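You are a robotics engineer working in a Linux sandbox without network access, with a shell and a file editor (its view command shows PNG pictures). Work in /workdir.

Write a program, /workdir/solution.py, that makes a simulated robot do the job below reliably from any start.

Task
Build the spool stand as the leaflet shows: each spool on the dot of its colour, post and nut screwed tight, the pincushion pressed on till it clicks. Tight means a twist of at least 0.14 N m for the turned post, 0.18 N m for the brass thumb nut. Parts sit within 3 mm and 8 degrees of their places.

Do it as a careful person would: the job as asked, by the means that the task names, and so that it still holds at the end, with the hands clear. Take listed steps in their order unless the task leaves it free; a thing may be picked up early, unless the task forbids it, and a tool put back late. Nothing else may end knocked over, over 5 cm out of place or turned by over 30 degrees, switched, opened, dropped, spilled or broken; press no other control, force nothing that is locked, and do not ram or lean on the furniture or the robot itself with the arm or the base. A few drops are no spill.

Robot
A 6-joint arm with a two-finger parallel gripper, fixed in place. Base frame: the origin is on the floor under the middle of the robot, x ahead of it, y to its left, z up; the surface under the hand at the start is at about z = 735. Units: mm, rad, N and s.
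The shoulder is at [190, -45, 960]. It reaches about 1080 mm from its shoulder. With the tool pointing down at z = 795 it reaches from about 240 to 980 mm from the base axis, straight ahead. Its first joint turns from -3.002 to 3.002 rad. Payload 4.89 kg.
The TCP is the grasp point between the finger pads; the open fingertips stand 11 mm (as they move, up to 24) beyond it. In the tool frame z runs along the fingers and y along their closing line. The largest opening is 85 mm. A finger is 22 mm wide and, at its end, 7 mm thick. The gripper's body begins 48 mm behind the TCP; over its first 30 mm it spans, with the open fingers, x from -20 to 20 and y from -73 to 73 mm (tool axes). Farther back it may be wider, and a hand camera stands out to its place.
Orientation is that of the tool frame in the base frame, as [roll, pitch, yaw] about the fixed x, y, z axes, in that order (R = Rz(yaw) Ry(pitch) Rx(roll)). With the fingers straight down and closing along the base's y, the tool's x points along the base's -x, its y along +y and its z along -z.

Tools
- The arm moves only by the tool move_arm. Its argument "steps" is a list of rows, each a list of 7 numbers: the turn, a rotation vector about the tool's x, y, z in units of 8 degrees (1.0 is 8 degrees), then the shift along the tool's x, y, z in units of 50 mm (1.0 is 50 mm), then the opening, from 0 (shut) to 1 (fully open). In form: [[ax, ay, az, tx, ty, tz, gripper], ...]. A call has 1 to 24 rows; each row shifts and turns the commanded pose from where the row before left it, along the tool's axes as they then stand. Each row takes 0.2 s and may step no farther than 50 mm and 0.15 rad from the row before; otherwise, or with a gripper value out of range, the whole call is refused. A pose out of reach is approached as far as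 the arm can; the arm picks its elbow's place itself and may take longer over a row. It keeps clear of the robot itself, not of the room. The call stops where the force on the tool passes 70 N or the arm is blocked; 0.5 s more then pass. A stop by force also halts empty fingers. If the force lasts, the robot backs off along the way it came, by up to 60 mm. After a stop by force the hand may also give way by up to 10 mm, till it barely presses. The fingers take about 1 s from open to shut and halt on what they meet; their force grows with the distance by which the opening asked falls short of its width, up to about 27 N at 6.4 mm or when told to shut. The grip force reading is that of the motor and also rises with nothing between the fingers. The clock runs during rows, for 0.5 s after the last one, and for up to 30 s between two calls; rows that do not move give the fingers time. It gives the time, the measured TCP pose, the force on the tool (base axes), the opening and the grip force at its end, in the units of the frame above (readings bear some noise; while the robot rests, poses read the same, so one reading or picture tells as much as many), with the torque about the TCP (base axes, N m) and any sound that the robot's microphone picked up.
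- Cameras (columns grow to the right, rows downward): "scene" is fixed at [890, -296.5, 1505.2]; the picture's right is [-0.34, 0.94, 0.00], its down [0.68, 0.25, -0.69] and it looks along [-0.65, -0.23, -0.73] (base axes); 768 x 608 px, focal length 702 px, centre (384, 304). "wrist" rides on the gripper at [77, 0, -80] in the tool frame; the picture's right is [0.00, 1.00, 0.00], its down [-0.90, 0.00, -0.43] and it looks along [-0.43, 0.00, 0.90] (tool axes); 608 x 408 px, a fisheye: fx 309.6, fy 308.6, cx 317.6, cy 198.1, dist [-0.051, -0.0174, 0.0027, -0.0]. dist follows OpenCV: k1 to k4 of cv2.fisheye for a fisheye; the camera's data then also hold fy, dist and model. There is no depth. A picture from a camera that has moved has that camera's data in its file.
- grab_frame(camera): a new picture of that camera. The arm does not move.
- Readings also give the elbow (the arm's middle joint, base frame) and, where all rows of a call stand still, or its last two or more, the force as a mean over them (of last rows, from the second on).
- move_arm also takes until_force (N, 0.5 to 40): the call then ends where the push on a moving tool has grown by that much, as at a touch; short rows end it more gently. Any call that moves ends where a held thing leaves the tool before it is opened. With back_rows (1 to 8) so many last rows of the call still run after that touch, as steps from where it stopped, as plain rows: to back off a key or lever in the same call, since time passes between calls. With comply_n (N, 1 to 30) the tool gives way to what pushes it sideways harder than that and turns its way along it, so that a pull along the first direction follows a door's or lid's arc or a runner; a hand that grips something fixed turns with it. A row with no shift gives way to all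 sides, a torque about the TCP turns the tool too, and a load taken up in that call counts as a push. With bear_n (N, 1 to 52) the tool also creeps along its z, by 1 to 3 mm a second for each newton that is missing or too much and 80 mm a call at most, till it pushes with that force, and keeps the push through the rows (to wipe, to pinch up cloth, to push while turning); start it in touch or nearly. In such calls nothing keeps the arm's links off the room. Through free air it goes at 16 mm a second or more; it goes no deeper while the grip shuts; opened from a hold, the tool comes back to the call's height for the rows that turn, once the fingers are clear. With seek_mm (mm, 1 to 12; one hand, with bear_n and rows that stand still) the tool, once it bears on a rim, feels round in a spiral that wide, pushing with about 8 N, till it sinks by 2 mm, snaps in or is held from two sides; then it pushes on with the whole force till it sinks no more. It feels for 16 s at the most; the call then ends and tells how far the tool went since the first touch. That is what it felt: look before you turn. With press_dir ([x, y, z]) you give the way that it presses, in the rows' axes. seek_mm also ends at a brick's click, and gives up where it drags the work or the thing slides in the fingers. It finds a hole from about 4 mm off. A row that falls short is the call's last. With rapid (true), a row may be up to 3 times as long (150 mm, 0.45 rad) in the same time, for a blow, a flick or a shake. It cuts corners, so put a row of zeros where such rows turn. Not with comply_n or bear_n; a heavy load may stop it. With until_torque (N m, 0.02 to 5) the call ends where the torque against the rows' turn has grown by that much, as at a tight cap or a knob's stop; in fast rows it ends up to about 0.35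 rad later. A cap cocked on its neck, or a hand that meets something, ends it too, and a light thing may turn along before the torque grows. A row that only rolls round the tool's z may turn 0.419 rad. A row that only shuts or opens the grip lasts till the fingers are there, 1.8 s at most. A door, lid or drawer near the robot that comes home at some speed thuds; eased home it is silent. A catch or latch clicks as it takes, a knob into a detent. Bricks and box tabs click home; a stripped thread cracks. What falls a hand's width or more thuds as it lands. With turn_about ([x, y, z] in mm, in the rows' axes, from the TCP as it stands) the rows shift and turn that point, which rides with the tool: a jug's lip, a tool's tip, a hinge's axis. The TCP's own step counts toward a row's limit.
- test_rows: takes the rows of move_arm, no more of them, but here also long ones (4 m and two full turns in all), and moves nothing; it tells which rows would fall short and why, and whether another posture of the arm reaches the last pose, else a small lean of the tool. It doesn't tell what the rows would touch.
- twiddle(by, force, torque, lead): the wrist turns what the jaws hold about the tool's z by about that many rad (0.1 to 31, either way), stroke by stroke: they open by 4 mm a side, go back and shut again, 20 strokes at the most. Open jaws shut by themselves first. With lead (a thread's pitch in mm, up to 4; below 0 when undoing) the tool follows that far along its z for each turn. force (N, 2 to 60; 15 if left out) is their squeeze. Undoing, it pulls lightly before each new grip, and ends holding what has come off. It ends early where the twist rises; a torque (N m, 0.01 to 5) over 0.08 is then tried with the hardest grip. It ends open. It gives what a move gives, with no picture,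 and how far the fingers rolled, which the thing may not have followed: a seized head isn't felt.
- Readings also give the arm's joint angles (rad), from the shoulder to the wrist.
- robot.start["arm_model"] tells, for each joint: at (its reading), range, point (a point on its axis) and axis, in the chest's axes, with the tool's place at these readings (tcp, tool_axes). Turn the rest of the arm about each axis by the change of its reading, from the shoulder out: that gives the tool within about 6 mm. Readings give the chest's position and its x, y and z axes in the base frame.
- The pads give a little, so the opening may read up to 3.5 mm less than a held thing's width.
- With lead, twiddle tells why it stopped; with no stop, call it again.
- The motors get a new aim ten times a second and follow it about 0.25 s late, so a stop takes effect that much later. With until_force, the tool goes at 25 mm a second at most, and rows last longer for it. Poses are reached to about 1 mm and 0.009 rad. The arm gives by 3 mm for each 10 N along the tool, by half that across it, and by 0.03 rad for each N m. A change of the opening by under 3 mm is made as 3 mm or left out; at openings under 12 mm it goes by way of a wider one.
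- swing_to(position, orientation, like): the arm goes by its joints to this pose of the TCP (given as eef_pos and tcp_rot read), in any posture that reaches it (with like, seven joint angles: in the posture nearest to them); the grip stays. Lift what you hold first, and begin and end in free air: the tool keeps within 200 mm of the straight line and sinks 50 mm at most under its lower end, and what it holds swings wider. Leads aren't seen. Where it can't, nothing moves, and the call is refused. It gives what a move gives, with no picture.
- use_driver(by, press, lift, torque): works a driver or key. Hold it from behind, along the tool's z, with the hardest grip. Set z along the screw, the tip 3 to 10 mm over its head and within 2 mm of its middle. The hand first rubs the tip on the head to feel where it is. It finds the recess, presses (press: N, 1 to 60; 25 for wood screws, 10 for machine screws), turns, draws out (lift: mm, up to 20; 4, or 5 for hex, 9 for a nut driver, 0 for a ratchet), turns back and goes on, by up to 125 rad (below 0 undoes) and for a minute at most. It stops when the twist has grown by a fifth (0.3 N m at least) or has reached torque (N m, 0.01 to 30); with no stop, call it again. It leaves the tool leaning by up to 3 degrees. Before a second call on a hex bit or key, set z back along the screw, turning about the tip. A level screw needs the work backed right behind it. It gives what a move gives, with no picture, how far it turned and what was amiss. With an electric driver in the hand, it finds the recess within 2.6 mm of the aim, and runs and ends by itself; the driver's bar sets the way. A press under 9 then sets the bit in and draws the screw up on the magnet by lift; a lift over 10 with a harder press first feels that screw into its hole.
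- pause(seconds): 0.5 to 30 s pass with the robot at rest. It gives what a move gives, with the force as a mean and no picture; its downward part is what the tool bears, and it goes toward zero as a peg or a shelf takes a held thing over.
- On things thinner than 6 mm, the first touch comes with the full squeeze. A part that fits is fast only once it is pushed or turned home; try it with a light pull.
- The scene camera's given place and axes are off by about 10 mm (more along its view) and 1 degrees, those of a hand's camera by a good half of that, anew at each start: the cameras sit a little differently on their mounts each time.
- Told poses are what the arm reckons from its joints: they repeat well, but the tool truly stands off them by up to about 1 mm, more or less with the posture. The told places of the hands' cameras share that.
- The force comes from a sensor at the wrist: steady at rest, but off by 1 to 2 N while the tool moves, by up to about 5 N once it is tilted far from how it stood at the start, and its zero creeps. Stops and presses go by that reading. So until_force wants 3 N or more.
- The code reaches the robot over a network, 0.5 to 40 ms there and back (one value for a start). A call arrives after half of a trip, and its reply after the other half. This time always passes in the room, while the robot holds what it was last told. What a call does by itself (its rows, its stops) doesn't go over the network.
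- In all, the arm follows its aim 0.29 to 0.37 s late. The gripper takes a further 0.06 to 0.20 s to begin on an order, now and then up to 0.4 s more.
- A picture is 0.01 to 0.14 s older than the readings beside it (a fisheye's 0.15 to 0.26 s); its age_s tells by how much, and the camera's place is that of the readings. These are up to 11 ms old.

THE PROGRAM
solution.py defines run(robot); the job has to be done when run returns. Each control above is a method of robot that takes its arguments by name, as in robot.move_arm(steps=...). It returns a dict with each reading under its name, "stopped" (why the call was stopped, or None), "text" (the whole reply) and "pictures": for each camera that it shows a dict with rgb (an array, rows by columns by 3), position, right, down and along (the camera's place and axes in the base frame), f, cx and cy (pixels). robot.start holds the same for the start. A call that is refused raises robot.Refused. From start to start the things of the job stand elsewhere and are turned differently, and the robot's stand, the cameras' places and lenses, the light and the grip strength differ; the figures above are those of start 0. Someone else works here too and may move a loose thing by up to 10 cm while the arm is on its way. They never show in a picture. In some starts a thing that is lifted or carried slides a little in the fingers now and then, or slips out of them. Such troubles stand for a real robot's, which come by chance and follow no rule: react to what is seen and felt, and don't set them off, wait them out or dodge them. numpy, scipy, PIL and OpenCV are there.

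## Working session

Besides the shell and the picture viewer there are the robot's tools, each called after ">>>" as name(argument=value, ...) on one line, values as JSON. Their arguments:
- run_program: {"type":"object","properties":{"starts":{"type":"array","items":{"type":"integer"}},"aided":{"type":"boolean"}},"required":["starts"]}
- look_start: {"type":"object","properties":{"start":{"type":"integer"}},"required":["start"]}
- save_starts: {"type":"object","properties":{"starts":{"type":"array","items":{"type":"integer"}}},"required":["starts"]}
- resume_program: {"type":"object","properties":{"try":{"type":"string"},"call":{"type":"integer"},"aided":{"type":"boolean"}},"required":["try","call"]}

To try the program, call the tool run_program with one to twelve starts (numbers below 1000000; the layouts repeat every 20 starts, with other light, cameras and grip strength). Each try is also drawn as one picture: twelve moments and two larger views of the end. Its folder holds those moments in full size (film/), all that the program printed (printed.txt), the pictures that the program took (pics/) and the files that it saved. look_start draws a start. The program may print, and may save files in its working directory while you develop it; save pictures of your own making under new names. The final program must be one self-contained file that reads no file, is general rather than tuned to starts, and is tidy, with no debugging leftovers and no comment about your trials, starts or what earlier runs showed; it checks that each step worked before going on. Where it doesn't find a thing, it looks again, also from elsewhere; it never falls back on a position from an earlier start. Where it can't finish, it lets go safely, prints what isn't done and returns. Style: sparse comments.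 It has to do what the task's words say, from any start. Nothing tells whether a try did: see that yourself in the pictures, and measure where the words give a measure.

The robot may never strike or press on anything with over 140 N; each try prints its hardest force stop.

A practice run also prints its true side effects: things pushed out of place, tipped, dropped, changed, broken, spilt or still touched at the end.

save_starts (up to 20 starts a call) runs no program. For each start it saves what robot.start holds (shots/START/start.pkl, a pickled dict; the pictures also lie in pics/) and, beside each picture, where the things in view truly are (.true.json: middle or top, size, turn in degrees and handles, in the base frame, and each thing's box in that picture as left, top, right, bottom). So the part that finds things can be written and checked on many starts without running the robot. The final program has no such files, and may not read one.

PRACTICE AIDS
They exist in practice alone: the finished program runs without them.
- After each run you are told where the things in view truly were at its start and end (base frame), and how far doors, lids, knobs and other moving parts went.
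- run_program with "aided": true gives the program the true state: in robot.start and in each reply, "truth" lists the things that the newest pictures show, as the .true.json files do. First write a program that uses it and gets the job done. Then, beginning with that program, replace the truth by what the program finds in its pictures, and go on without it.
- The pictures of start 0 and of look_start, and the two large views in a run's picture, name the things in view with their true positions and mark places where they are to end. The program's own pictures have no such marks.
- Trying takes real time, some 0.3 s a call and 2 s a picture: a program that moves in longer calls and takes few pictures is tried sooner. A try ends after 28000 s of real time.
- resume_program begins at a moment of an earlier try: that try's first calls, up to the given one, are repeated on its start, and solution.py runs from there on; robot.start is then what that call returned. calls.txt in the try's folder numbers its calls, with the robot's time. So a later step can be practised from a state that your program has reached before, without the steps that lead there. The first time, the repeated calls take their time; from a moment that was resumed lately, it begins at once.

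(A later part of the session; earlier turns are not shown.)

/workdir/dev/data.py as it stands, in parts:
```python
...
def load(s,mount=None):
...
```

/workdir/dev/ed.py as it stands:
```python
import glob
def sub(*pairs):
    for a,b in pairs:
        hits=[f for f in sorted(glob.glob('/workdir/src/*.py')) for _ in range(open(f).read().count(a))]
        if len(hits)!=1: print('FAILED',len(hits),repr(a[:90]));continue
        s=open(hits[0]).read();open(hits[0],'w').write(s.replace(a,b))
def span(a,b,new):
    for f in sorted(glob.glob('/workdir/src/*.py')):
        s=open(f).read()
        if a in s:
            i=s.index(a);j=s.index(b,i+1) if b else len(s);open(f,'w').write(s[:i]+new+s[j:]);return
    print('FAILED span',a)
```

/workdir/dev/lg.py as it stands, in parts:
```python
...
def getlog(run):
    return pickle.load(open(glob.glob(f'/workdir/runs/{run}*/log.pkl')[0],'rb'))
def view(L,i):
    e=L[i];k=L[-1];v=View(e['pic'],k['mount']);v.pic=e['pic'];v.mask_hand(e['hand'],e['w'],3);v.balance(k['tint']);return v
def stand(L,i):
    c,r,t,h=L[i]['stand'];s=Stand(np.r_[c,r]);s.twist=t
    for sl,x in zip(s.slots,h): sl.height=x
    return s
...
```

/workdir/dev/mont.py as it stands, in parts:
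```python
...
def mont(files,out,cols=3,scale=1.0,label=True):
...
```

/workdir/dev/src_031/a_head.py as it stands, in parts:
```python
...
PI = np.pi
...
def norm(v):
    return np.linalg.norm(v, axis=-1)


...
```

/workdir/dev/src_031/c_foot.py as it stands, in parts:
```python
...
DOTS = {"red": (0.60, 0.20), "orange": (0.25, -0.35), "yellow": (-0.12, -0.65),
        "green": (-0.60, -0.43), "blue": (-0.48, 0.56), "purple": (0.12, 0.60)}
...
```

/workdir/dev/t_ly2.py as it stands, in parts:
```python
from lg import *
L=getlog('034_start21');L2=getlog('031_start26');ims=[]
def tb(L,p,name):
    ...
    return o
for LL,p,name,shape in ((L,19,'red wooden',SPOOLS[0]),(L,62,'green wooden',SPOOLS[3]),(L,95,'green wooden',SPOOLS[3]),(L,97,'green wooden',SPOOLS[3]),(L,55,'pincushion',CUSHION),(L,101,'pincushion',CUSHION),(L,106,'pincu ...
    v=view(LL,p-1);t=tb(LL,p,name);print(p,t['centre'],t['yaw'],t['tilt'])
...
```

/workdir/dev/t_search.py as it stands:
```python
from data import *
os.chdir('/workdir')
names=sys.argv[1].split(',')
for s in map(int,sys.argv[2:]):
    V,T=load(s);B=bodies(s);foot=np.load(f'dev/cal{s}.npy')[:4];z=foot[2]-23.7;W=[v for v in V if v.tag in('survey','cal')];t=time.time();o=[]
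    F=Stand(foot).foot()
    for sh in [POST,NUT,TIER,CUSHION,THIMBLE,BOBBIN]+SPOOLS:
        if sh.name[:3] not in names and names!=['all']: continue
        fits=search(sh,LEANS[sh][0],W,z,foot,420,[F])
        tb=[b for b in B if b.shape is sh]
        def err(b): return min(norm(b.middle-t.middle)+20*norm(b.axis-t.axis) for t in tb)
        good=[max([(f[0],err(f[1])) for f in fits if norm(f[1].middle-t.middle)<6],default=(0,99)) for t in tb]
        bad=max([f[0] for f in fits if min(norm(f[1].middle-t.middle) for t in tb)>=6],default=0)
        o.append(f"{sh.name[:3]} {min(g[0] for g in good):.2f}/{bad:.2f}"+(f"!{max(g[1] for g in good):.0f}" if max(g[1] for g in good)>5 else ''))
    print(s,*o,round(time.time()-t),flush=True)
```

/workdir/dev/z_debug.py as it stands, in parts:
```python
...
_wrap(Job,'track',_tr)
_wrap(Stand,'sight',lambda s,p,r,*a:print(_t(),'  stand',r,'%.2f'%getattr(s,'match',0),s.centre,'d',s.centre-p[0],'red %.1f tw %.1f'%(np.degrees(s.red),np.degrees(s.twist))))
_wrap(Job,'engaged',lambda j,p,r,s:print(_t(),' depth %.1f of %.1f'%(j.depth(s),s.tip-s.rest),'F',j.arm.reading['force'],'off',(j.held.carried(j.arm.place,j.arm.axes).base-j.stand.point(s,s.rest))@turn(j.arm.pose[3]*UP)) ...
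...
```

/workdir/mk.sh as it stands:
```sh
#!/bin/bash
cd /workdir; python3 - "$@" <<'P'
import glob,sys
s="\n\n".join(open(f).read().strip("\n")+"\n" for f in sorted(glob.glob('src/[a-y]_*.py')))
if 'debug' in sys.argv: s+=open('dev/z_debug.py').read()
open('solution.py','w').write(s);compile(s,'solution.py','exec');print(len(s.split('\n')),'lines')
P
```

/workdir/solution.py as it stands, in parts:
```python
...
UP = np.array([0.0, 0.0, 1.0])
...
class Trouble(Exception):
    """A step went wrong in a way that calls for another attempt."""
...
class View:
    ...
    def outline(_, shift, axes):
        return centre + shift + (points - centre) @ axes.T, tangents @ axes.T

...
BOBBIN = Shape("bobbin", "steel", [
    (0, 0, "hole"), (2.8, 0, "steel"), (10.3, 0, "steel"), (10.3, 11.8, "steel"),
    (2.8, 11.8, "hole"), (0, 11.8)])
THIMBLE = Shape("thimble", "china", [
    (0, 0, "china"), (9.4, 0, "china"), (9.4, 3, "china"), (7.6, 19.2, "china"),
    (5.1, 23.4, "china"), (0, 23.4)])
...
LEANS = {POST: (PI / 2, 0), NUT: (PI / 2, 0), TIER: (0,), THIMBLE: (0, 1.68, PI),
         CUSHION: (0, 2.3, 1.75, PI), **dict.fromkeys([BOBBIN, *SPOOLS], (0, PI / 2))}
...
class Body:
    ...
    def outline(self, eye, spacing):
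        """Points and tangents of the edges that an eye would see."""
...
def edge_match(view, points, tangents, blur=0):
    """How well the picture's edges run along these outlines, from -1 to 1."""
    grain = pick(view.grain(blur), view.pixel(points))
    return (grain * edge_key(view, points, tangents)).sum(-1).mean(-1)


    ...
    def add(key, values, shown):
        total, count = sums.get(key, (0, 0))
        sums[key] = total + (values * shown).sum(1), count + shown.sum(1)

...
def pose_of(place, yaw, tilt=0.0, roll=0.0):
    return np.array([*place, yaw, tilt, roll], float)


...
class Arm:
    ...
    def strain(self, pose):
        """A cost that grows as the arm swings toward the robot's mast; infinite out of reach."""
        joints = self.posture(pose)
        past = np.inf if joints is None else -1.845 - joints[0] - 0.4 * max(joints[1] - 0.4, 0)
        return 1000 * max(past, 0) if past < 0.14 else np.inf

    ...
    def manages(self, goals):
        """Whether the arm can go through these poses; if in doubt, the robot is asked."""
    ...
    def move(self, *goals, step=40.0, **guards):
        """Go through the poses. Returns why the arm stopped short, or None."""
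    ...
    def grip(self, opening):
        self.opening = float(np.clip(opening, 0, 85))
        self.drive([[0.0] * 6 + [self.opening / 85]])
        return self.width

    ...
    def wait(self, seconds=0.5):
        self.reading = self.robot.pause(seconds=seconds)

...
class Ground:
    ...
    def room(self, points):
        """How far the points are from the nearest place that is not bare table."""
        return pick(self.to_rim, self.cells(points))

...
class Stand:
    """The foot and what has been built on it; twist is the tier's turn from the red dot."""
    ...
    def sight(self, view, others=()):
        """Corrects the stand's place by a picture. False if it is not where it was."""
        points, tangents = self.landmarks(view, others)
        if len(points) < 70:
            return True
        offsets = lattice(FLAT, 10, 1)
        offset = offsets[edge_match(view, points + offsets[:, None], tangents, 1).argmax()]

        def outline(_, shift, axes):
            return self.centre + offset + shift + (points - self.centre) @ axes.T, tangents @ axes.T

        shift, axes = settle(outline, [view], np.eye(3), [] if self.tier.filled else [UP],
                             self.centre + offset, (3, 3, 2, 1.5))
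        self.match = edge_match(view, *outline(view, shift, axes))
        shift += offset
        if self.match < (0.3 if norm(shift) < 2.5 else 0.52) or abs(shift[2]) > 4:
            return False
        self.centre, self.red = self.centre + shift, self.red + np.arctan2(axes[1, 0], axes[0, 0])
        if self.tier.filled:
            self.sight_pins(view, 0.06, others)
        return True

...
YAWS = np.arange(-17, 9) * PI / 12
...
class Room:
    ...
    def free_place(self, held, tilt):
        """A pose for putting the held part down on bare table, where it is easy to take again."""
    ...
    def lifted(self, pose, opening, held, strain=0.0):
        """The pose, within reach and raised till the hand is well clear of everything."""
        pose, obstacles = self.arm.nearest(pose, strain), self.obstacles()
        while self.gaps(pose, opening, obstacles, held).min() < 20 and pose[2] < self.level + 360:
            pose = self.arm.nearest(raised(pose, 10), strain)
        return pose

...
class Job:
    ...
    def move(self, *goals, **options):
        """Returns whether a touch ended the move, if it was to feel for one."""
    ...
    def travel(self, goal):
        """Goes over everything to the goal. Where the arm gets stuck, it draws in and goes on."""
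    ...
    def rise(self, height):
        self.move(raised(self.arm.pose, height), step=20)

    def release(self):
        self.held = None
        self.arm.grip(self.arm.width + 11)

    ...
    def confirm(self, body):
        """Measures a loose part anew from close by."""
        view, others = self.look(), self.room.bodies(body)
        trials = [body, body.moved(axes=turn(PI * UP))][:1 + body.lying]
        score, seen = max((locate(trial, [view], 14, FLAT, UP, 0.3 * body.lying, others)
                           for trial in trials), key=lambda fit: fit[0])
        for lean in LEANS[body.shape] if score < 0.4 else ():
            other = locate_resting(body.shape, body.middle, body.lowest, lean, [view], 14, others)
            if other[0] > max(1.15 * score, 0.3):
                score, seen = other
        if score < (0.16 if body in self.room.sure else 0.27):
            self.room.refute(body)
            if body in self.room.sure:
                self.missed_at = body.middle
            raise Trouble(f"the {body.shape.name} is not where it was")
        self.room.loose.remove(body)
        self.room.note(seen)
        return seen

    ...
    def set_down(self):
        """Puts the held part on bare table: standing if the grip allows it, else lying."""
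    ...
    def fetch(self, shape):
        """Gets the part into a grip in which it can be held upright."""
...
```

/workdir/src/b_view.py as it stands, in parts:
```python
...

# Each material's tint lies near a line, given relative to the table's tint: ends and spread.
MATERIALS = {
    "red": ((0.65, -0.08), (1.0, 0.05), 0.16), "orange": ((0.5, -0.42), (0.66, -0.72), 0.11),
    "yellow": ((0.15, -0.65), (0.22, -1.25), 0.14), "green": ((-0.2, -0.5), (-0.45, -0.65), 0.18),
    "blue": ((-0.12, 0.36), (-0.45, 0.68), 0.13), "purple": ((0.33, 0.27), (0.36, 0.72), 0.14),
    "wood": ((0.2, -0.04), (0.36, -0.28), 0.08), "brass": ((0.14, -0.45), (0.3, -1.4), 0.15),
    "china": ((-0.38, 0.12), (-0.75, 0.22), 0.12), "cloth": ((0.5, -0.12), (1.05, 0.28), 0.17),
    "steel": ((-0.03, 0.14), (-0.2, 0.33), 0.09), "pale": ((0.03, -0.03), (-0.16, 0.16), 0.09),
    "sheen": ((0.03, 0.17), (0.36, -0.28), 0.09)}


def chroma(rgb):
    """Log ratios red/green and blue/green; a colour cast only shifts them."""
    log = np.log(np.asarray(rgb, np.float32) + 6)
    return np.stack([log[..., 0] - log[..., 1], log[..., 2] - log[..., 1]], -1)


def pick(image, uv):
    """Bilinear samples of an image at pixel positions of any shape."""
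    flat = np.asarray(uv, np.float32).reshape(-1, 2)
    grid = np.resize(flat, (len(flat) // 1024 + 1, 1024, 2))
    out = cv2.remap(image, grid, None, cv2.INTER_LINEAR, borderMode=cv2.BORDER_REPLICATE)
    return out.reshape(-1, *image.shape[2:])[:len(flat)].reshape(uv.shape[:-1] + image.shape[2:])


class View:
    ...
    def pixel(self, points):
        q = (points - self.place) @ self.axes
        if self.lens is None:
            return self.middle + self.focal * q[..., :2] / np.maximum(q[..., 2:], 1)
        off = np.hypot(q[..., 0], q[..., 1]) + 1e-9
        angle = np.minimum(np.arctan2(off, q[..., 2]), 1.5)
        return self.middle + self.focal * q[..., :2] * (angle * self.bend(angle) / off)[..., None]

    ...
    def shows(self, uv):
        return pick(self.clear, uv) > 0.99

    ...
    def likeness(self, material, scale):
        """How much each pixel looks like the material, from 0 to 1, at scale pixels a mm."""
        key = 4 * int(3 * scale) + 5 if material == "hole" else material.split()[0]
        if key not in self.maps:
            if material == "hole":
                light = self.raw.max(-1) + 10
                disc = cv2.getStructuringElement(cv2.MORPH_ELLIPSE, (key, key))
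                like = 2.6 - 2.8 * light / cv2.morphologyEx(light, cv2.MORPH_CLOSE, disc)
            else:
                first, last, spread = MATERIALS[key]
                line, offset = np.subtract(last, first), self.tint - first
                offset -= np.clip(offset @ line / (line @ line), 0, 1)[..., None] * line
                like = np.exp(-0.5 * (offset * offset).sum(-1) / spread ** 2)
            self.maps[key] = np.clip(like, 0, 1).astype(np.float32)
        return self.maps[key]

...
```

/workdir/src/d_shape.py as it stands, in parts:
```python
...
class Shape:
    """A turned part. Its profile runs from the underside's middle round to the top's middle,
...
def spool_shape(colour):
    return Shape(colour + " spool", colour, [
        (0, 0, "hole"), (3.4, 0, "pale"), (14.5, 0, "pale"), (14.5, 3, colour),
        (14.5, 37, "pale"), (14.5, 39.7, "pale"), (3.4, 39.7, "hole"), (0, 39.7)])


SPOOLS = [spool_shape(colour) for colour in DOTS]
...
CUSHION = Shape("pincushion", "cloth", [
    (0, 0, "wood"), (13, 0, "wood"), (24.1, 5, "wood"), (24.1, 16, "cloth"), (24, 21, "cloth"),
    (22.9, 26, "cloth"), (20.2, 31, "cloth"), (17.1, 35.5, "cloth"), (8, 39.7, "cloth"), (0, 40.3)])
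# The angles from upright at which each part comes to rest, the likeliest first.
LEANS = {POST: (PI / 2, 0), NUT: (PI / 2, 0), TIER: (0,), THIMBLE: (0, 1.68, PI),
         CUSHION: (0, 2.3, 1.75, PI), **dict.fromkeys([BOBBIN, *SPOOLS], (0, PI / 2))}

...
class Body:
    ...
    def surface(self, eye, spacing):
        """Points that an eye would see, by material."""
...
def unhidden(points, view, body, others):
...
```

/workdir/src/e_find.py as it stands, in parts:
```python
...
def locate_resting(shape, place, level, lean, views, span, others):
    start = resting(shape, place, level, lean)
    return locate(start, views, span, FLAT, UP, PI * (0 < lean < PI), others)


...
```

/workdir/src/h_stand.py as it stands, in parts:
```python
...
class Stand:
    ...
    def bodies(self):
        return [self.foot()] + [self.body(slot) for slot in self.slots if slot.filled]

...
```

```bash
cd /workdir/dev; cat > e4.py <<'E'
from ed import *
sub(('''    "china": ((-0.38, 0.12), (-0.75, 0.22), 0.12), "cloth": ((0.5, -0.12), (1.05, 0.28), 0.17),
    "steel": ((-0.03, 0.14), (-0.2, 0.33), 0.09), "pale": ((0.03, -0.03), (-0.16, 0.16), 0.09),
    "sheen": ((0.03, 0.17), (0.36, -0.28), 0.09)}''',
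'''    "china": ((-0.38, 0.12), (-0.75, 0.22), 0.12), "cloth": ((0.75, 0.08), (1.15, 0.02), 0.21),
    "steel": ((-0.03, 0.14), (-0.2, 0.33), 0.09), "pale": ((0.03, -0.03), (-0.16, 0.16), 0.09),
    "sheen": ((0.03, 0.17), (0.36, -0.28), 0.09), "birch": ((0.15, -0.2), (-0.16, 0.16), 0.09)}'''),
('''(0, 0, "hole"), (3.4, 0, "pale"), (14.5, 0, "pale"), (14.5, 3, colour),
        (14.5, 37, "pale"), (14.5, 39.7, "pale"),''','''(0, 0, "hole"), (3.4, 0, "birch"), (14.5, 0, "birch"), (14.5, 3, colour),
        (14.5, 37, "birch"), (14.5, 39.7, "birch"),'''),
('THIMBLE: (0, 1.68, PI),\n         CUSHION: (0, 2.3, 1.75, PI),','THIMBLE: (0, PI / 2, PI),\n         CUSHION: (0, 2.3, 1.6, 1.95, 2.7, PI),'))
E
python3 e4.py; python3 t_ly2.py | grep -v "^    .* 0\.[012]. \[" | cut -c1-170
cat > t_sp.py <<'E'
from lg import *
L=getlog('034_start21')
for rt,rf,hf in [(14.5,14.5,3),(14,14.5,3),(13.5,14.5,3),(13,14.5,3),(13.5,15,3),(14,15,3),(13.5,14.8,2.5),(13.5,14.8,3.5)]:
    o=[]
    for p,name,c in ((19,'red wooden','red'),(62,'green wooden','green'),(95,'green wooden','green'),(97,'green wooden','green'),(14,'red wooden','red'),(57,'green wooden','green'),(15,'red wooden','red'),(58,'green wooden','green'),(20,'red wooden','red'),(98,'green wooden','green')):
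        t=[t for t in L[p-1]['truth'] if name in t['name'] and 'leaflet' not in t['name']][0]
        sh=Shape('s',c,[(0,0,'hole'),(3.4,0,'birch'),(rf,0,'birch'),(rf,hf-.3,'birch'),(rt,hf,c),(rt,39.7-hf,'birch'),(rf,39.7-hf+.3,'birch'),(rf,39.7,'birch'),(3.4,39.7,'hole'),(0,39.7)]) if rt!=rf else SPOOLS[list(DOTS).index(c)]
        v=view(L,p-1)
        o.append(locate_resting(sh,np.array(t['centre']),734.2,PI/2*(45<t['tilt']<135),[v],5,[])[0])
    print(rt,rf,hf,np.array(o),'%.3f'%np.mean(o))
E
python3 t_sp.py
```

```text
19 [603.0, -670.0, 749.0] -64.0 90
62 [672.0, -514.0, 749.0] 99.0 90
    1.57 0.57 [-0.02 -0.74 -0.3 ] edge 0.66 | hole n10 1.00[ 0.3  -0.53] | birch n19 0.75[ 0.18 -0.27] | green n35 0.56[-0.55 -0.52]
95 [672.0, -514.0, 749.0] 99.0 90
    1.57 0.62 [ 0.87 -0.42 -0.3 ] edge 0.69 | hole n10 1.00[ 0.09 -0.13] | birch n19 1.00[ 0.1  -0.14] | green n36 0.62[-0.58 -0.55]
97 [650.0, -544.0, 749.0] 135.0 90
    1.57 0.34 [ 0.05 -0.73 -0.3 ] edge 0.53 | green n37 0.54[-0.55 -0.51]
55 [212.0, -484.0, 758.0] 42.0 140
    1.95 0.34 [-0.66 -2.08 -0.36] edge 0.49 | wood n11 0.90[ 0.26 -0.16] | cloth n21 0.43[ 0.7  -0.16]
    2.44 0.54 [-0.61 -1.65 -1.05] edge 0.61 | wood n22 0.73[ 0.3  -0.23] | cloth n14 0.72[ 1.16 -0.03]
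    2.70 0.36 [ 2.34 -1.91 -2.61] edge 0.59 | wood n37 0.45[ 0.41 -0.16]
    3.14 0.32 [ 1.47 -1.55 -3.65] edge 0.41 | wood n42 0.52[ 0.36 -0.16] | cloth n2 0.81[ 1.05 -0.09]
101 [170.0, -461.0, 757.0] 39.0 132
    1.95 0.33 [-3.05 -1.49  0.64] edge 0.45 | wood n12 0.83[ 0.29 -0.18] | cloth n21 0.49[ 1.14 -0.05]
    2.30 0.43 [-1.68 -1.06  0.18] edge 0.55 | wood n20 0.84[ 0.3  -0.21] | cloth n16 0.52[ 1.1 -0.1]
    2.30 0.42 [-1.67 -0.76  0.18] edge 0.54 | wood n20 0.81[ 0.31 -0.2 ] | cloth n16 0.53[ 1.08 -0.05]
106 [114.0, -411.0, 758.0] 45.0 92
    1.60 0.50 [ 0.36 -2.04  0.21] edge 0.64 | wood n23 0.65[ 0.37 -0.29] | cloth n18 0.50[ 0.88 -0.07]
    1.61 0.50 [ 0.25 -1.95  0.22] edge 0.65 | wood n23 0.66[ 0.36 -0.3 ] | cloth n18 0.50[ 0.87 -0.07]
50 [167.0, -480.0, 754.0] -73.0 0
    0.00 0.57 [ 0.03 -0.75  0.35] edge 0.78 | wood n3 0.59[ 0.2 -0.2] | cloth n44 0.54[0.95 0.15]
139 [441.0, -377.0, 757.0] -145.0 132
    1.95 0.31 [-1.47  1.99  0.64] edge 0.43 | wood n11 0.92[ 0.29 -0.21] | cloth n23 0.46[ 0.94 -0.02]
    2.30 0.47 [-1.38  0.49  0.18] edge 0.56 | wood n20 0.87[ 0.28 -0.21] | cloth n16 0.56[1.   0.03]
    2.30 0.47 [-1.31  0.42  0.18] edge 0.56 | wood n20 0.87[ 0.28 -0.21] | cloth n16 0.57[1.   0.03]
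    2.70 0.30 [-0.24 -0.97 -1.61] edge 0.35 | wood n35 0.64[ 0.29 -0.19] | cloth n9 0.70[0.99 0.04]
247 [522.0, -577.0, 757.0] -129.0 132
    1.95 0.35 [-1.03  0.63  0.64] edge 0.48 | wood n10 0.86[ 0.22 -0.11] | cloth n17 0.48[ 1.04 -0.08]
    2.30 0.48 [-0.51 -0.18  0.18] edge 0.57 | wood n20 0.82[ 0.23 -0.13] | cloth n16 0.58[1.05 0.  ]
    2.30 0.44 [-0.8  -0.18  0.18] edge 0.51 | wood n20 0.79[ 0.23 -0.12] | cloth n15 0.71[ 1.08 -0.  ]
120 [209.0, -637.0, 754.0] 11.0 0
    0.00 0.55 [-0.43 -1.19  0.35] edge 0.76 | wood n5 0.71[ 0.19 -0.13] | cloth n46 0.48[0.86 0.15]
276 [335.0, -406.0, 754.0] -168.0 0
    0.00 0.62 [-0.48 -1.41  0.35] edge 0.77 | wood n6 0.63[ 0.24 -0.29] | cloth n48 0.56[0.89 0.12]
14.5 14.5 3 [0.29 0.58 0.63 0.34 0.67 0.63 0.51 0.54 0.24 0.33] 0.475
14 14.5 3 [0.34 0.63 0.68 0.39 0.68 0.64 0.54 0.54 0.25 0.36] 0.505
13.5 14.5 3 [0.32 0.61 0.68 0.38 0.68 0.62 0.53 0.53 0.24 0.35] 0.493
13 14.5 3 [0.28 0.58 0.66 0.34 0.65 0.6  0.52 0.52 0.24 0.35] 0.474
13.5 15 3 [0.3  0.57 0.58 0.35 0.64 0.59 0.5  0.5  0.25 0.33] 0.461
14 15 3 [0.3  0.59 0.59 0.37 0.66 0.61 0.47 0.51 0.23 0.33] 0.465
13.5 14.8 2.5 [0.29 0.58 0.63 0.33 0.65 0.61 0.5  0.49 0.23 0.3 ] 0.461
13.5 14.8 3.5 [0.31 0.6  0.64 0.39 0.65 0.61 0.51 0.51 0.27 0.36] 0.485
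```

```bash
cd /workdir/dev; cat > t_cl.py <<'E'
from lg import *
L=getlog('034_start21');L2=getlog('031_start26');S={}
for LL,p,name,shape in ((L,19,'red wooden',SPOOLS[0]),(L,62,'green wooden',SPOOLS[3]),(L,97,'green wooden',SPOOLS[3]),(L,55,'pincushion',CUSHION),(L,101,'pincushion',CUSHION),(L,106,'pincushion',CUSHION),(L,50,'pincushion',CUSHION),(L2,139,'pincushion',CUSHION),(L2,247,'pincushion',CUSHION),(L2,120,'pincushion',CUSHION),(L2,276,'pincushion',CUSHION)):
    v=view(LL,p-1);t=[t for t in LL[p-1]['truth'] if name in t['name'] and 'leaflet' not in t['name']][0]
    sc,b=locate_resting(shape,np.array(t['centre']),734.2,np.radians(t['tilt']),[v],5,[])
    for m,P in b.surface(v.place,1.5).items():
        if len(P): S.setdefault(m+('_' if t['tilt'] else ''),[]).append(pick(v.tint,v.pixel(P)))
for s in range(0,20,2):
    V,T=load(s);BB=bodies(s)
    for v in V:
        for b in BB:
            if (b.shape is CUSHION or b.shape in SPOOLS) and norm(v.place-b.middle)<480 and v.shows(v.pixel(b.middle)):
                for m,P in b.surface(v.place,4).items():
                    P=P[unhidden(P,v,b,BB)]
                    if len(P) and m in ('cloth','red','green','blue','purple','yellow','orange'): S.setdefault(m+' far',[]).append(pick(v.tint,v.pixel(P)))
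ims=[]
for k,d in sorted(S.items()):
    if 'hole' in k: continue
    d=np.concatenate(d);im=np.full((320,320,3),255,np.uint8)
    for g in np.arange(-1.5,2,.5): cv2.line(im,(int(130+g*100),0),(int(130+g*100),319),(200,200,200) if g else (0,0,0));cv2.line(im,(0,int(130-g*100)),(319,int(130-g*100)),(200,200,200) if g else (0,0,0))
    for a,b in d[np.random.permutation(len(d))[:3000]]:
        x,y=int(130+a*100),int(130-b*100)
        if 0<=x<320 and 0<=y<320: im[y,x]=(255,0,0)
    f,l,s=MATERIALS[k.split()[0].strip('_')];cv2.line(im,(int(130+f[0]*100),int(130-f[1]*100)),(int(130+l[0]*100),int(130-l[1]*100)),(0,0,255))
    cv2.putText(im,k,(4,16),0,.6,(0,0,0),1);ims.append(im)
mont(ims,'a.png',4)
E
python3 t_cl.py
```

```text
(no output)
```

View /workdir/dev/a.png

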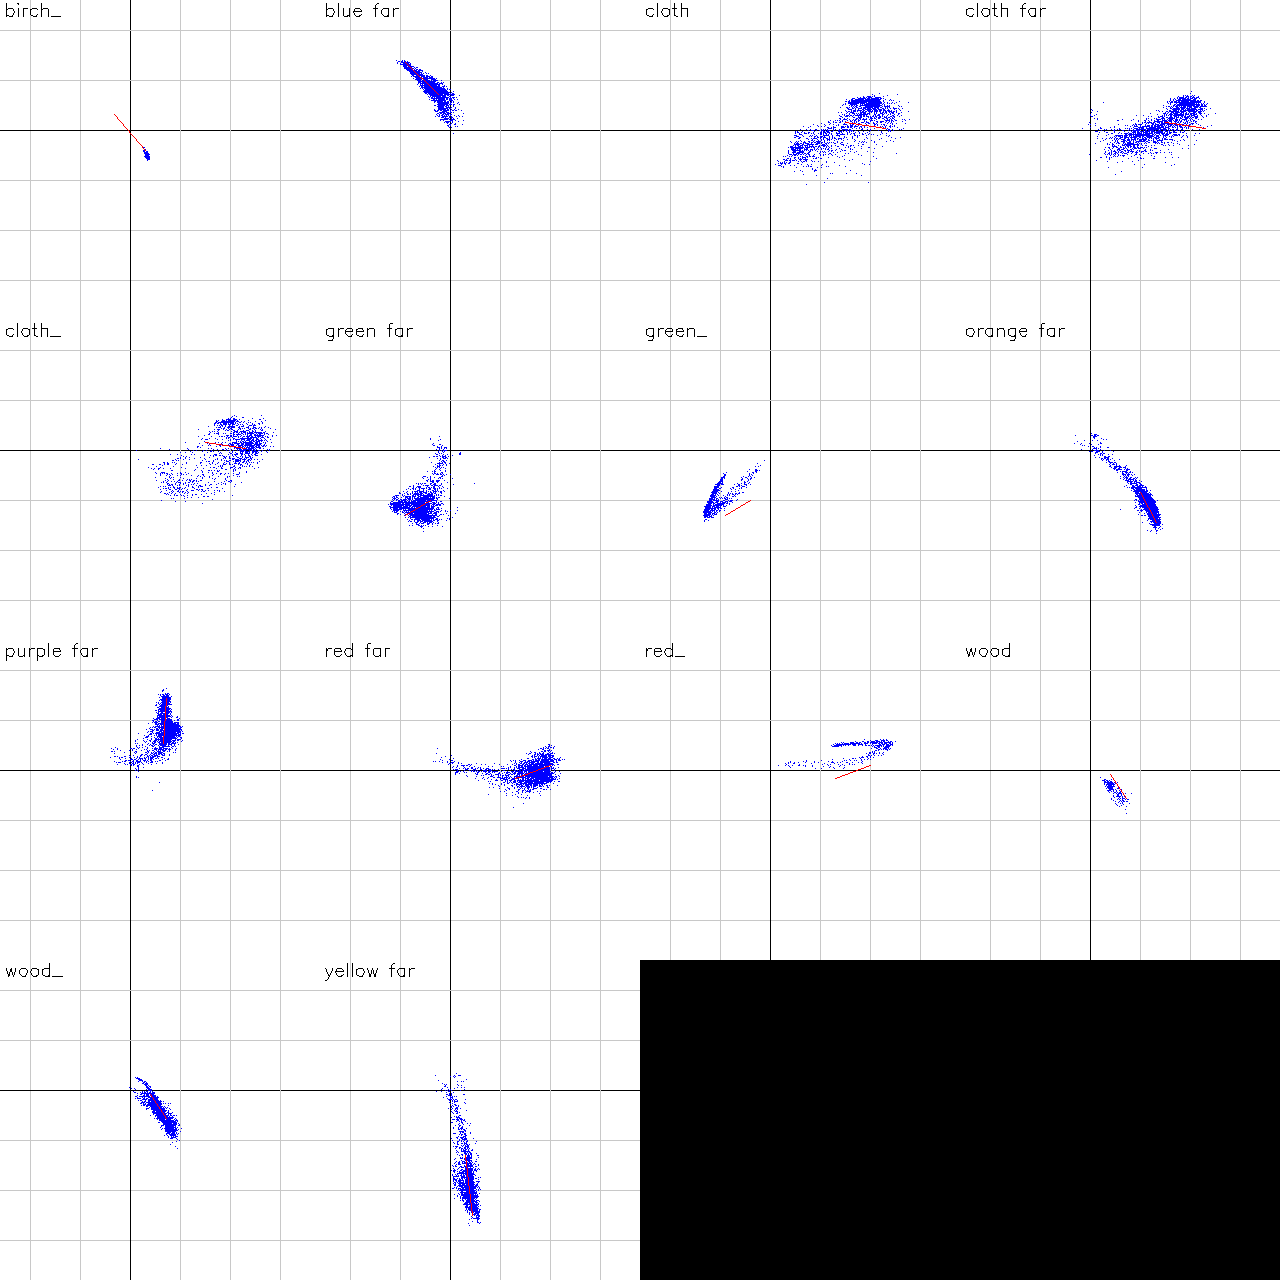

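```bash
cd /workdir/dev; cat > e5.py <<'E'
from ed import *
span("# Each material's tint lies near a line","def chroma(rgb):",'''# Each material's tint lies near a path, given relative to the table's tint: spread and corners.
MATERIALS = {
    "red": (0.16, (0.65, -0.08), (1.0, 0.05), (0.8, 0.24)),
    "orange": (0.11, (0.5, -0.42), (0.66, -0.72)),
    "yellow": (0.14, (0.15, -0.65), (0.22, -1.25)),
    "green": (0.17, (-0.2, -0.5), (-0.48, -0.67), (-0.55, -0.42)),
    "blue": (0.13, (-0.12, 0.36), (-0.52, 0.72)),
    "purple": (0.14, (0.33, 0.27), (0.34, 0.78)),
    "cloth": (0.17, (0.62, 0.0), (1.0, 0.27), (1.2, 0.0)),
    "wood": (0.08, (0.2, -0.04), (0.4, -0.34)),
    "sheen": (0.09, (0.03, 0.17), (0.36, -0.28)),
    "birch": (0.09, (-0.16, 0.16), (0.15, -0.2)),
    "brass": (0.15, (0.14, -0.45), (0.3, -1.4)),
    "china": (0.12, (-0.38, 0.12), (-0.75, 0.22)),
    "steel": (0.09, (-0.03, 0.14), (-0.2, 0.33)),
    "pale": (0.09, (0.03, -0.03), (-0.16, 0.16))}


''')
sub(('''                first, last, spread = MATERIALS[key]
                line, offset = np.subtract(last, first), self.tint - first
                offset -= np.clip(offset @ line / (line @ line), 0, 1)[..., None] * line
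                like = np.exp(-0.5 * (offset * offset).sum(-1) / spread ** 2)
''','''                like, (spread, *path) = 0, MATERIALS[key]
                for first, last in zip(path, path[1:]):
                    line, offset = np.subtract(last, first), self.tint - first
                    offset -= np.clip(offset @ line / (line @ line), 0, 1)[..., None] * line
                    like = np.maximum(like, np.exp(-0.5 * (norm(offset) / spread) ** 2))
'''))
E
cat ed.py; python3 e5.py; sed -n 22,45p ../src/b_view.py; python3 t_ly2.py | cut -c1-170 | grep -v "^    .* 0\.[01]. \["; (python3 t_search.py pos,pin,red,ora,yel,gre,blu,pur 0 1 2 3 4 5 6 7 8 9 > /tmp/s0.txt &  python3 t_search.py pos,pin,red,ora,yel,gre,blu,pur 10 11 12 13 14 15 16 17 18 19 > /tmp/s1.txt; wait); cat /tmp/s0.txt /tmp/s1.txt
```

```text
import glob
def sub(*pairs):
    for a,b in pairs:
        hits=[f for f in sorted(glob.glob('/workdir/src/*.py')) for _ in range(open(f).read().count(a))]
        if len(hits)!=1: print('FAILED',len(hits),repr(a[:90]));continue
        s=open(hits[0]).read();open(hits[0],'w').write(s.replace(a,b))
def span(a,b,new):
    for f in sorted(glob.glob('/workdir/src/*.py')):
        s=open(f).read()
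        if a in s:
            i=s.index(a);j=s.index(b,i+1) if b else len(s);open(f,'w').write(s[:i]+new+s[j:]);return
    print('FAILED span',a)
        rim = np.concatenate([np.linspace(a, b, int(norm(np.subtract(a, b)) / spacing) + 1, False)
                              for a, b in zip(corners, corners[1:] + corners[:1])])
        cloud = np.concatenate([np.c_[np.full(len(rim), x), rim] for x in (-half, 0, half)])
        clouds += [cloud, cloud * [1, -1, 1]]
    return clouds


@lru_cache
def hand_balls(opening):
    """Balls (x, y, z, radius) in tool axes that cover the fingers, gripper and camera."""
    fingers = np.concatenate(finger_points(opening, 6))
    return np.r_[np.c_[fingers, np.zeros(len(fingers))],
                 [(0, -20, -68, 20), (0, 20, -68, 20), (0, 0, -115, 40), (0, 0, -150, 40),
                  (0, 0, -195, 45), (0, 0, -240, 45), (80, 0, -86, 28), (90, 0, -105, 26),
                  (45, 0, -115, 30), (-47, -9, -114, 19), (-47, 9, -114, 19), (-44, 0, -132, 24)]]


# ---------------------------------------------------------------- pictures

# Each material's tint lies near a path, given relative to the table's tint: spread and corners.
MATERIALS = {
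    "red": (0.16, (0.65, -0.08), (1.0, 0.05), (0.8, 0.24)),
    "orange": (0.11, (0.5, -0.42), (0.66, -0.72)),
    "yellow": (0.14, (0.15, -0.65), (0.22, -1.25)),
19 [603.0, -670.0, 749.0] -64.0 90
    1.57 0.38 [ 0.2  -0.32 -0.3 ] edge 0.55 | red n38 0.61[0.93 0.25]
62 [672.0, -514.0, 749.0] 99.0 90
    1.57 0.60 [-0.02 -0.74 -0.3 ] edge 0.66 | hole n10 1.00[ 0.3  -0.53] | birch n19 0.75[ 0.18 -0.27] | green n35 0.84[-0.55 -0.52]
95 [672.0, -514.0, 749.0] 99.0 90
    1.57 0.62 [ 0.87 -0.42 -0.3 ] edge 0.69 | hole n10 1.00[ 0.09 -0.13] | birch n19 1.00[ 0.1  -0.14] | green n36 0.82[-0.58 -0.55]
97 [650.0, -544.0, 749.0] 135.0 90
    1.57 0.37 [ 0.05 -0.73 -0.3 ] edge 0.53 | green n37 0.80[-0.55 -0.51]
55 [212.0, -484.0, 758.0] 42.0 140
    0.00 0.26 [ 2.43 -1.22 -3.65] edge 0.52 | wood n3 0.63[ 0.26 -0.11] | cloth n46 0.28[ 0.39 -0.13]
    1.60 0.29 [-2.16 -0.45  0.21] edge 0.45 | wood n11 0.77[ 0.24 -0.15] | cloth n29 0.41[ 0.75 -0.16]
    1.95 0.32 [-0.77 -1.91 -0.36] edge 0.49 | wood n11 0.91[ 0.26 -0.11] | cloth n21 0.41[ 0.76 -0.16]
    2.30 0.31 [ 5.99 -0.88 -0.82] edge 0.51 | wood n37 0.44[ 0.44 -0.17]
    2.44 0.54 [-0.61 -1.65 -1.05] edge 0.61 | wood n22 0.86[ 0.3  -0.23] | cloth n14 0.66[ 1.16 -0.03]
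    2.70 0.39 [ 2.34 -1.91 -2.61] edge 0.59 | wood n37 0.52[ 0.41 -0.16]
    3.14 0.32 [ 1.38 -1.47 -3.65] edge 0.42 | wood n42 0.58[ 0.36 -0.16] | cloth n2 0.55[ 1.03 -0.09]
101 [170.0, -461.0, 757.0] 39.0 132
    0.00 0.25 [ 2.18 -0.35 -2.65] edge 0.54 | wood n4 0.57[ 0.24 -0.23] | cloth n46 0.27[ 0.39 -0.2 ]
    1.60 0.23 [-1.81 -0.46  1.21] edge 0.40 | wood n11 0.45[ 0.07 -0.07] | cloth n31 0.44[ 1.02 -0.13]
    1.95 0.34 [-3.05 -1.49  0.64] edge 0.45 | wood n12 0.87[ 0.29 -0.18] | cloth n21 0.52[ 1.14 -0.05]
    2.30 0.41 [-1.68 -1.06  0.18] edge 0.55 | wood n20 0.92[ 0.3  -0.21] | cloth n16 0.48[ 1.1 -0.1]
    2.30 0.40 [-1.67 -0.76  0.18] edge 0.54 | wood n20 0.91[ 0.31 -0.2 ] | cloth n16 0.49[ 1.08 -0.05]
    2.70 0.30 [ 2.62 -1.82 -1.61] edge 0.52 | wood n37 0.42[ 0.38 -0.13]
    3.14 0.23 [ 2.02 -1.04 -2.65] edge 0.33 | wood n42 0.46[ 0.31 -0.14] | cloth n2 0.63[ 1.14 -0.13]
106 [114.0, -411.0, 758.0] 45.0 92
    0.00 0.27 [ 3.14 -0.72 -3.65] edge 0.47 | wood n5 0.72[ 0.28 -0.24] | cloth n47 0.35[ 0.42 -0.11]
    1.60 0.56 [ 0.36 -2.04  0.21] edge 0.64 | wood n23 0.77[ 0.37 -0.29] | cloth n18 0.68[ 0.88 -0.07]
    1.61 0.57 [ 0.25 -1.95  0.22] edge 0.65 | wood n23 0.78[ 0.36 -0.3 ] | cloth n18 0.68[ 0.87 -0.07]
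    1.95 0.34 [ 0.27 -1.48 -0.36] edge 0.40 | wood n39 0.58[ 0.37 -0.19] | cloth n9 0.77[0.86 0.17]
    2.30 0.32 [ 0.87  0.1  -0.82] edge 0.48 | wood n37 0.50[ 0.38 -0.15]
    2.70 0.29 [-1.63 -1.12 -2.61] edge 0.49 | wood n37 0.43[ 0.4  -0.09]
50 [167.0, -480.0, 754.0] -73.0 0
    0.00 0.62 [ 0.03 -0.75  0.35] edge 0.78 | wood n3 0.59[ 0.2 -0.2] | cloth n44 0.72[0.95 0.15]
    1.60 0.31 [5.06 2.81 4.21] edge 0.48 | wood n12 0.39[ 0.33 -0.14] | cloth n28 0.66[0.91 0.16]
    2.30 0.21 [2.59 2.02 3.18] edge 0.49 | wood n37 0.24[ 0.49 -0.05]
    2.70 0.25 [2.53 3.31 1.39] edge 0.58 | wood n37 0.28[ 0.51 -0.08]
    3.14 0.20 [3.04 5.48 0.35] edge 0.56 | wood n40 0.19[0.8 0. ]
139 [441.0, -377.0, 757.0] -145.0 132
    0.00 0.27 [ 0.04 -3.39 -2.65] edge 0.49 | wood n6 0.51[ 0.15 -0.13] | cloth n47 0.36[ 0.32 -0.17]
    1.60 0.27 [-2.21  0.5   1.21] edge 0.38 | wood n10 0.54[ 0.19 -0.15] | cloth n37 0.53[ 0.72 -0.05]
    1.95 0.34 [-1.69  1.96  0.64] edge 0.42 | wood n11 0.90[ 0.28 -0.21] | cloth n23 0.54[ 0.97 -0.02]
    2.30 0.49 [-1.38  0.49  0.18] edge 0.56 | wood n20 0.87[ 0.28 -0.21] | cloth n16 0.70[1.   0.03]
    2.30 0.49 [-1.31  0.42  0.18] edge 0.56 | wood n20 0.87[ 0.28 -0.21] | cloth n16 0.70[1.   0.03]
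    2.70 0.30 [-0.24 -0.97 -1.61] edge 0.35 | wood n35 0.64[ 0.29 -0.19] | cloth n9 0.69[0.99 0.04]
    3.14 0.25 [-0.71 -1.69 -2.65] edge 0.33 | wood n43 0.50[ 0.3  -0.17] | cloth n2 0.81[ 0.74 -0.04]
247 [522.0, -577.0, 757.0] -129.0 132
    0.00 0.27 [ 1.11 -3.62 -2.65] edge 0.51 | wood n3 0.59[ 0.15 -0.15] | cloth n45 0.33[ 0.37 -0.1 ]
    1.60 0.23 [-2.1   0.82  1.21] edge 0.39 | wood n10 0.50[ 0.11 -0.04] | cloth n30 0.42[ 0.73 -0.12]
    1.95 0.34 [-1.03  0.63  0.64] edge 0.48 | wood n10 0.86[ 0.22 -0.11] | cloth n17 0.46[ 1.04 -0.08]
    2.30 0.46 [-0.87 -0.17  0.18] edge 0.53 | wood n20 0.81[ 0.23 -0.11] | cloth n15 0.64[ 1.08 -0.01]
    2.30 0.44 [-0.8  -0.18  0.18] edge 0.51 | wood n20 0.80[ 0.23 -0.12] | cloth n15 0.64[ 1.08 -0.  ]
    2.70 0.28 [ 0.03 -1.32 -1.61] edge 0.33 | wood n35 0.60[ 0.27 -0.11] | cloth n7 0.66[1.09 0.02]
    3.14 0.27 [ 0.25 -2.18 -2.65] edge 0.36 | wood n41 0.48[ 0.24 -0.11] | cloth n1 0.83[ 0.68 -0.04]
120 [209.0, -637.0, 754.0] 11.0 0
    0.00 0.64 [-0.44 -1.1   0.35] edge 0.76 | wood n5 0.70[ 0.19 -0.13] | cloth n46 0.70[0.85 0.16]
    1.60 0.34 [7.41 1.82 4.21] edge 0.59 | wood n11 0.33[ 0.52 -0.03] | cloth n37 0.68[0.88 0.12]
    1.95 0.27 [ 2.93 -0.94  3.64] edge 0.37 | wood n12 0.48[ 0.24 -0.09] | cloth n28 0.75[0.93 0.24]
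    2.70 0.22 [ 4.04 -0.02  1.39] edge 0.48 | wood n37 0.29[ 0.43 -0.01]
276 [335.0, -406.0, 754.0] -168.0 0
    0.00 0.65 [-0.44 -1.4   0.35] edge 0.77 | wood n6 0.64[ 0.24 -0.29] | cloth n48 0.70[0.89 0.12]
    1.60 0.21 [-3.45  0.17  4.21] edge 0.31 | wood n10 0.40[ 0.4  -0.05] | cloth n35 0.68[0.99 0.05]
0 pos 0.48/0.04 pin 0.62/0.11 red 0.65/0.09 ora 0.61/0.08 yel 0.50/0.08 gre 0.62/0.07 blu 0.53/0.06 pur 0.51/0.05 17
1 pos 0.53/0.05 pin 0.57/0.13 red 0.46/0.15 ora 0.57/0.05 yel 0.59/0.06 gre 0.61/0.06 blu 0.61/0.10 pur 0.62/0.06 16
2 pos 0.56/0.07 pin 0.80/0.10 red 0.61/0.08 ora 0.67/0.05 yel 0.60/0.07 gre 0.57/0.07 blu 0.66/0.06 pur 0.65/0.05 16
3 pos 0.55/0.00 pin 0.73/0.10 red 0.55/0.10 ora 0.61/0.04 yel 0.56/0.09 gre 0.60/0.06 blu 0.62/0.07 pur 0.60/0.06 15
4 pos 0.46/0.06 pin 0.76/0.13 red 0.72/0.08 ora 0.64/0.07 yel 0.66/0.09 gre 0.66/0.07 blu 0.62/0.05 pur 0.63/0.05 15
5 pos 0.59/0.11 pin 0.77/0.12 red 0.55/0.11 ora 0.65/0.04 yel 0.60/0.10 gre 0.63/0.07 blu 0.63/0.10 pur 0.60/0.07 16
6 pos 0.65/0.17 pin 0.73/0.09 red 0.61/0.07 ora 0.60/0.10 yel 0.63/0.13 gre 0.56/0.07 blu 0.60/0.07 pur 0.46/0.05 14
7 pos 0.55/0.17 pin 0.69/0.11 red 0.51/0.11 ora 0.63/0.04 yel 0.18/0.06 gre 0.39/0.04 blu 0.50/0.06 pur 0.53/0.06 14
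8 pos 0.56/0.12 pin 0.70/0.14 red 0.64/0.16 ora 0.64/0.07 yel 0.62/0.22 gre 0.56/0.05 blu 0.55/0.04 pur 0.47/0.07 14
9 pos 0.56/0.08 pin 0.48/0.10 red 0.56/0.08 ora 0.58/0.04 yel 0.51/0.06 gre 0.59/0.06 blu 0.50/0.06 pur 0.56/0.05 16
10 pos 0.67/0.07 pin 0.69/0.10 red 0.54/0.12 ora 0.59/0.06 yel 0.63/0.11 gre 0.56/0.09 blu 0.55/0.09 pur 0.56/0.07 16
11 pos 0.27/0.15 pin 0.74/0.10 red 0.54/0.07 ora 0.54/0.05 yel 0.63/0.14 gre 0.59/0.06 blu 0.49/0.11 pur 0.51/0.08 16
12 pos 0.55/0.18 pin 0.79/0.13 red 0.51/0.10 ora 0.62/0.08 yel 0.53/0.07 gre 0.52/0.06 blu 0.57/0.08 pur 0.65/0.05 14
13 pos 0.56/0.09 pin 0.75/0.09 red 0.68/0.08 ora 0.44/0.04 yel 0.57/0.08 gre 0.48/0.07 blu 0.45/0.06 pur 0.42/0.04!5 16
14 pos 0.53/0.13 pin 0.76/0.11 red 0.65/0.11 ora 0.67/0.05 yel 0.63/0.08 gre 0.50/0.05 blu 0.53/0.05 pur 0.51/0.05 13
15 pos 0.54/0.00 pin 0.75/0.09 red 0.55/0.12 ora 0.57/0.04 yel 0.63/0.14 gre 0.64/0.07 blu 0.57/0.05 pur 0.54/0.05 13
16 pos 0.66/0.30 pin 0.66/0.09 red 0.70/0.06 ora 0.58/0.04 yel 0.60/0.08 gre 0.68/0.07 blu 0.56/0.08 pur 0.45/0.05 17
17 pos 0.62/0.07 pin 0.75/0.09 red 0.58/0.09 ora 0.54/0.08 yel 0.57/0.14 gre 0.64/0.08 blu 0.62/0.09 pur 0.59/0.05 16
18 pos 0.62/0.17 pin 0.78/0.09 red 0.59/0.10 ora 0.59/0.06 yel 0.69/0.09 gre 0.55/0.11 blu 0.58/0.05 pur 0.50/0.06 14
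19 pos 0.58/0.00 pin 0.67/0.11 red 0.69/0.15 ora 0.64/0.03 yel 0.56/0.13 gre 0.55/0.07 blu 0.56/0.09 pur 0.54/0.05 13
```

```bash
cd /workdir/dev; cat > e6.py <<'E'
from ed import *
sub(('CUSHION: (0, 2.3, 1.6, 1.95, 2.7, PI), **dict.fromkeys([BOBBIN, *SPOOLS], (0, PI / 2))}','CUSHION: (0, 2.3, 1.6, 2.5, 2.05, 1.8, 2.8, PI),\n         **dict.fromkeys([BOBBIN, *SPOOLS], (0, PI / 2))}'),
('if score < 0.4 else ():\n            other = locate_resting(body.shape, body.middle, body.lowest, lean, [view], 14, others)\n            if other[0] > max(1.15 * score, 0.3):\n                score, seen = other',
 'if score < 0.5 else ():\n            other = locate_resting(body.shape, body.middle, body.lowest, lean, [view], 14, others)\n            if other[0] > least:\n                (score, seen), least = other, other[0]'),
('        for lean in LEANS[body.shape] if score <','        least = max(1.15 * score, 0.3)\n        for lean in LEANS[body.shape] if score <'),
('''        self.match = edge_match(view, *outline(view, shift, axes))
        shift += offset
        if self.match <''','''        match = edge_match(view, *outline(view, shift, axes))
        shift += offset
        if match <'''))
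E
python3 e6.py
python3 - <<'E'
s=open('z_debug.py').read()
s=s.replace("'%.2f'%getattr(s,'match',0)","'%.2f'%EM[0]").replace("PF=[0]\n","PF=[0];EM=[0];_em=edge_match\ndef edge_match(*a):\n    r=_em(*a)\n    if np.ndim(r)==0: EM[0]=r\n    return r\n")
open('z_debug.py','w').write(s)
E
cat > z_stage2.py <<'E'

_begin=Job.begin
def _b2(j):
    _begin(j)
    for shape in (SPOOLS[1],SPOOLS[2],SPOOLS[4],SPOOLS[5],CUSHION):
        print('=====',shape.name)
        try:
            j.fetch(shape)
            pose,body=j.room.free_place(j.held,1.0)
            c=[j.room.lifted(pose_of(pose[:3],y,1.45),j.spread,j.held) for y in YAWS[::2] if j.arm.strain(pose_of(pose[:3]+40*UP,y,1.45))==0]
            pose=next(p for p in sorted(c,key=lambda p:p[2]) if j.arm.manages([p]));print('drop from',pose)
            j.travel(pose);j.arm.opening=j.arm.width+25;j.held=None;j.arm.grip(j.arm.opening);j.missed_at=j.arm.place;j.arm.wait(2);j.rise(40)
        except (Trouble,StopIteration) as t:
            print('stage',t)
            if j.held: j.set_down()
Job.begin=_b2
_sg=Stand.sight;ONCE=set()
def _s2(s,*a):
    n=sum(x.filled for x in s.slots)
    if n in (3,8,11) and n not in ONCE and JOB[0].held:
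        ONCE.add(n);print('FORCED false sight');return False
    return _sg(s,*a)
Stand.sight=_s2
_pr=Job.press
def _p2(j):
    if 'p' not in ONCE: ONCE.add('p');print('FORCED no press');return 20
    return _pr(j)
Job.press=_p2
_in=Job.insert
def _i2(j,slot):
    _in(j,slot)
    if slot.shape is THIMBLE and 't' not in ONCE:
        ONCE.add('t');print('FORCED thimble offset');j.move(j.arm.pose+[2.5,2,0,0,0,0])
    if slot is j.stand.slots[10] and 'r' not in ONCE:
        ONCE.add('r');print('FORCED trouble at pin');j.release();j.missed_at=j.arm.place;raise Trouble('staged')
Job.insert=_i2
E
cd ..; ./mk.sh debug; cat dev/z_stage2.py >> solution.py
```

```text
1898 lines
```

>>> run_program(starts=[24], aided=true)

```text
start 24: the program ran to its end; ended at 1801 s after 1113 calls; force stops 0; side effects: none; picture: runs/035_start24/film.png
truly, at the start (base frame, mm): red wooden spool middle [567.0, -501.0, 755.0], turned 42.0 degrees; orange wooden spool middle [591.0, -292.0, 755.0], turned -164.0 degrees; yellow wooden spool middle [650.0, -462.0, 755.0], turned 165.0 degrees; green wooden spool middle [629.0, -528.0, 755.0], turned -8.0 degrees; blue wooden spool middle [424.0, -369.0, 755.0], turned -112.0 degrees; purple wooden spool middle [380.0, -659.0, 755.0], turned 73.0 degrees; upper tier middle [150.0, -396.0, 747.0], turned -88.0 degrees; wound steel bobbin middle [438.0, -638.0, 741.0], turned -67.0 degrees; wound steel bobbin middle [651.0, -382.0, 741.0], turned 122.0 degrees; wound steel bobbin middle [576.0, -434.0, 741.0], turned -165.0 degrees; wound steel bobbin middle [547.0, -352.0, 741.0], turned -99.0 degrees; china thimble middle [191.0, -559.0, 747.0], turned 151.0 degrees; turned post middle [346.0, -302.0,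 750.0], turned 28.0 degrees; brass thumb nut middle [284.0, -508.0, 749.0], turned -37.0 degrees; pincushion top middle [265.0, -324.0, 754.0], turned -92.0 degrees; grooved post middle [35.0, -470.0, 806.0], turned 180.0 degrees
truly, at the end (base frame, mm): red wooden spool middle [401.0, -427.0, 779.0], turned 46.0 degrees; orange wooden spool middle [353.0, -454.0, 779.0], turned -48.0 degrees; green wooden spool middle [400.0, -535.0, 779.0], turned 67.0 degrees; blue wooden spool middle [447.0, -509.0, 779.0], turned 74.0 degrees; purple wooden spool middle [448.0, -455.0, 779.0], turned -54.0 degrees; upper tier middle [401.0, -482.0, 857.0], turned 36.0 degrees; wound steel bobbin middle [425.0, -515.0, 858.0], turned 175.0 degrees; wound steel bobbin middle [376.0, -515.0, 858.0], turned 168.0 degrees; wound steel bobbin middle [361.0, -469.0, 858.0], turned -89.0 degrees; wound steel bobbin middle [400.0, -440.0, 858.0], turned -114.0 degrees; china thimble middle [440.0, -470.0, 864.0], turned -146.0 degrees; turned post middle [401.0, -481.0, 820.0], turned 14.0 degrees; brass thumb nut middle [401.0, -481.0, 891.0], turned 86.0 degrees; pincushion top middle [401.0, -481.0, 924.0], turned 44.0 degrees; stand foot middle [401.0, -481.0, 763.0], turned 179.0 degrees; spool stand leaflet middle [432.0, -806.0, 868.0], turned -178.0 degrees
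an 0.0 d [9.4 9.3 0. ]  err[-0.7  0.9  0.9] tilt0
[1763s p194] TAKE pincushion w 45.8 0.65 held [-0.1  0.7 24.6] tilt 0.01 pose [-2.4  0.  -0. ]
[1770s p196]   track near 0.60 free 0.62 [-0.2 -0.   0.2] 0deg slid 0.60 0.0   err[-0.1  0.8  0.5] tilt0
[1770s p196]   stand True 0.61 [ 400.7 -481.4  757.5] d [ 0.8 -1.  -0.3] red 89.6 tw 0.2
[1774s p197]   track near 0.65 free 0.66 [-0.2  0.   0.2] 0deg slid 0.65 -0.1   err[0.1 1.  0.3] tilt0
[1774s p197]   stand True 0.59 [ 400.5 -480.6  758.1] d [-0.2  0.8  0.6] red 89.6 tw 0.2
[1780s p198]   track near 0.64 free 0.65 [-0.2 -0.   0.2] 0deg slid 0.64 -0.0   err[-0.4  1.  -0.2] tilt0
[1780s p198]  depth 8.7 of 9.0 F [0.9, 0.5, 3.5] off [ 0.5 -0.1  0.3]
FORCED no press
[1784s p199]   stand True 0.57 [ 400.7 -481.2  757.7] d [ 0.2 -0.6 -0.4] red 89.6 tw 0.2
[1784s p199]  seen True 0.73 [ 0.1 -0.   0. ]  err[-0.3  0.8 -0.9] tilt0
[1796s p199]     ['heard: snap'] [-0.5, 2.1, 20.7]
[1798s p199] PRESS 19.8 True
The spool stand is built.
cpu 109
```

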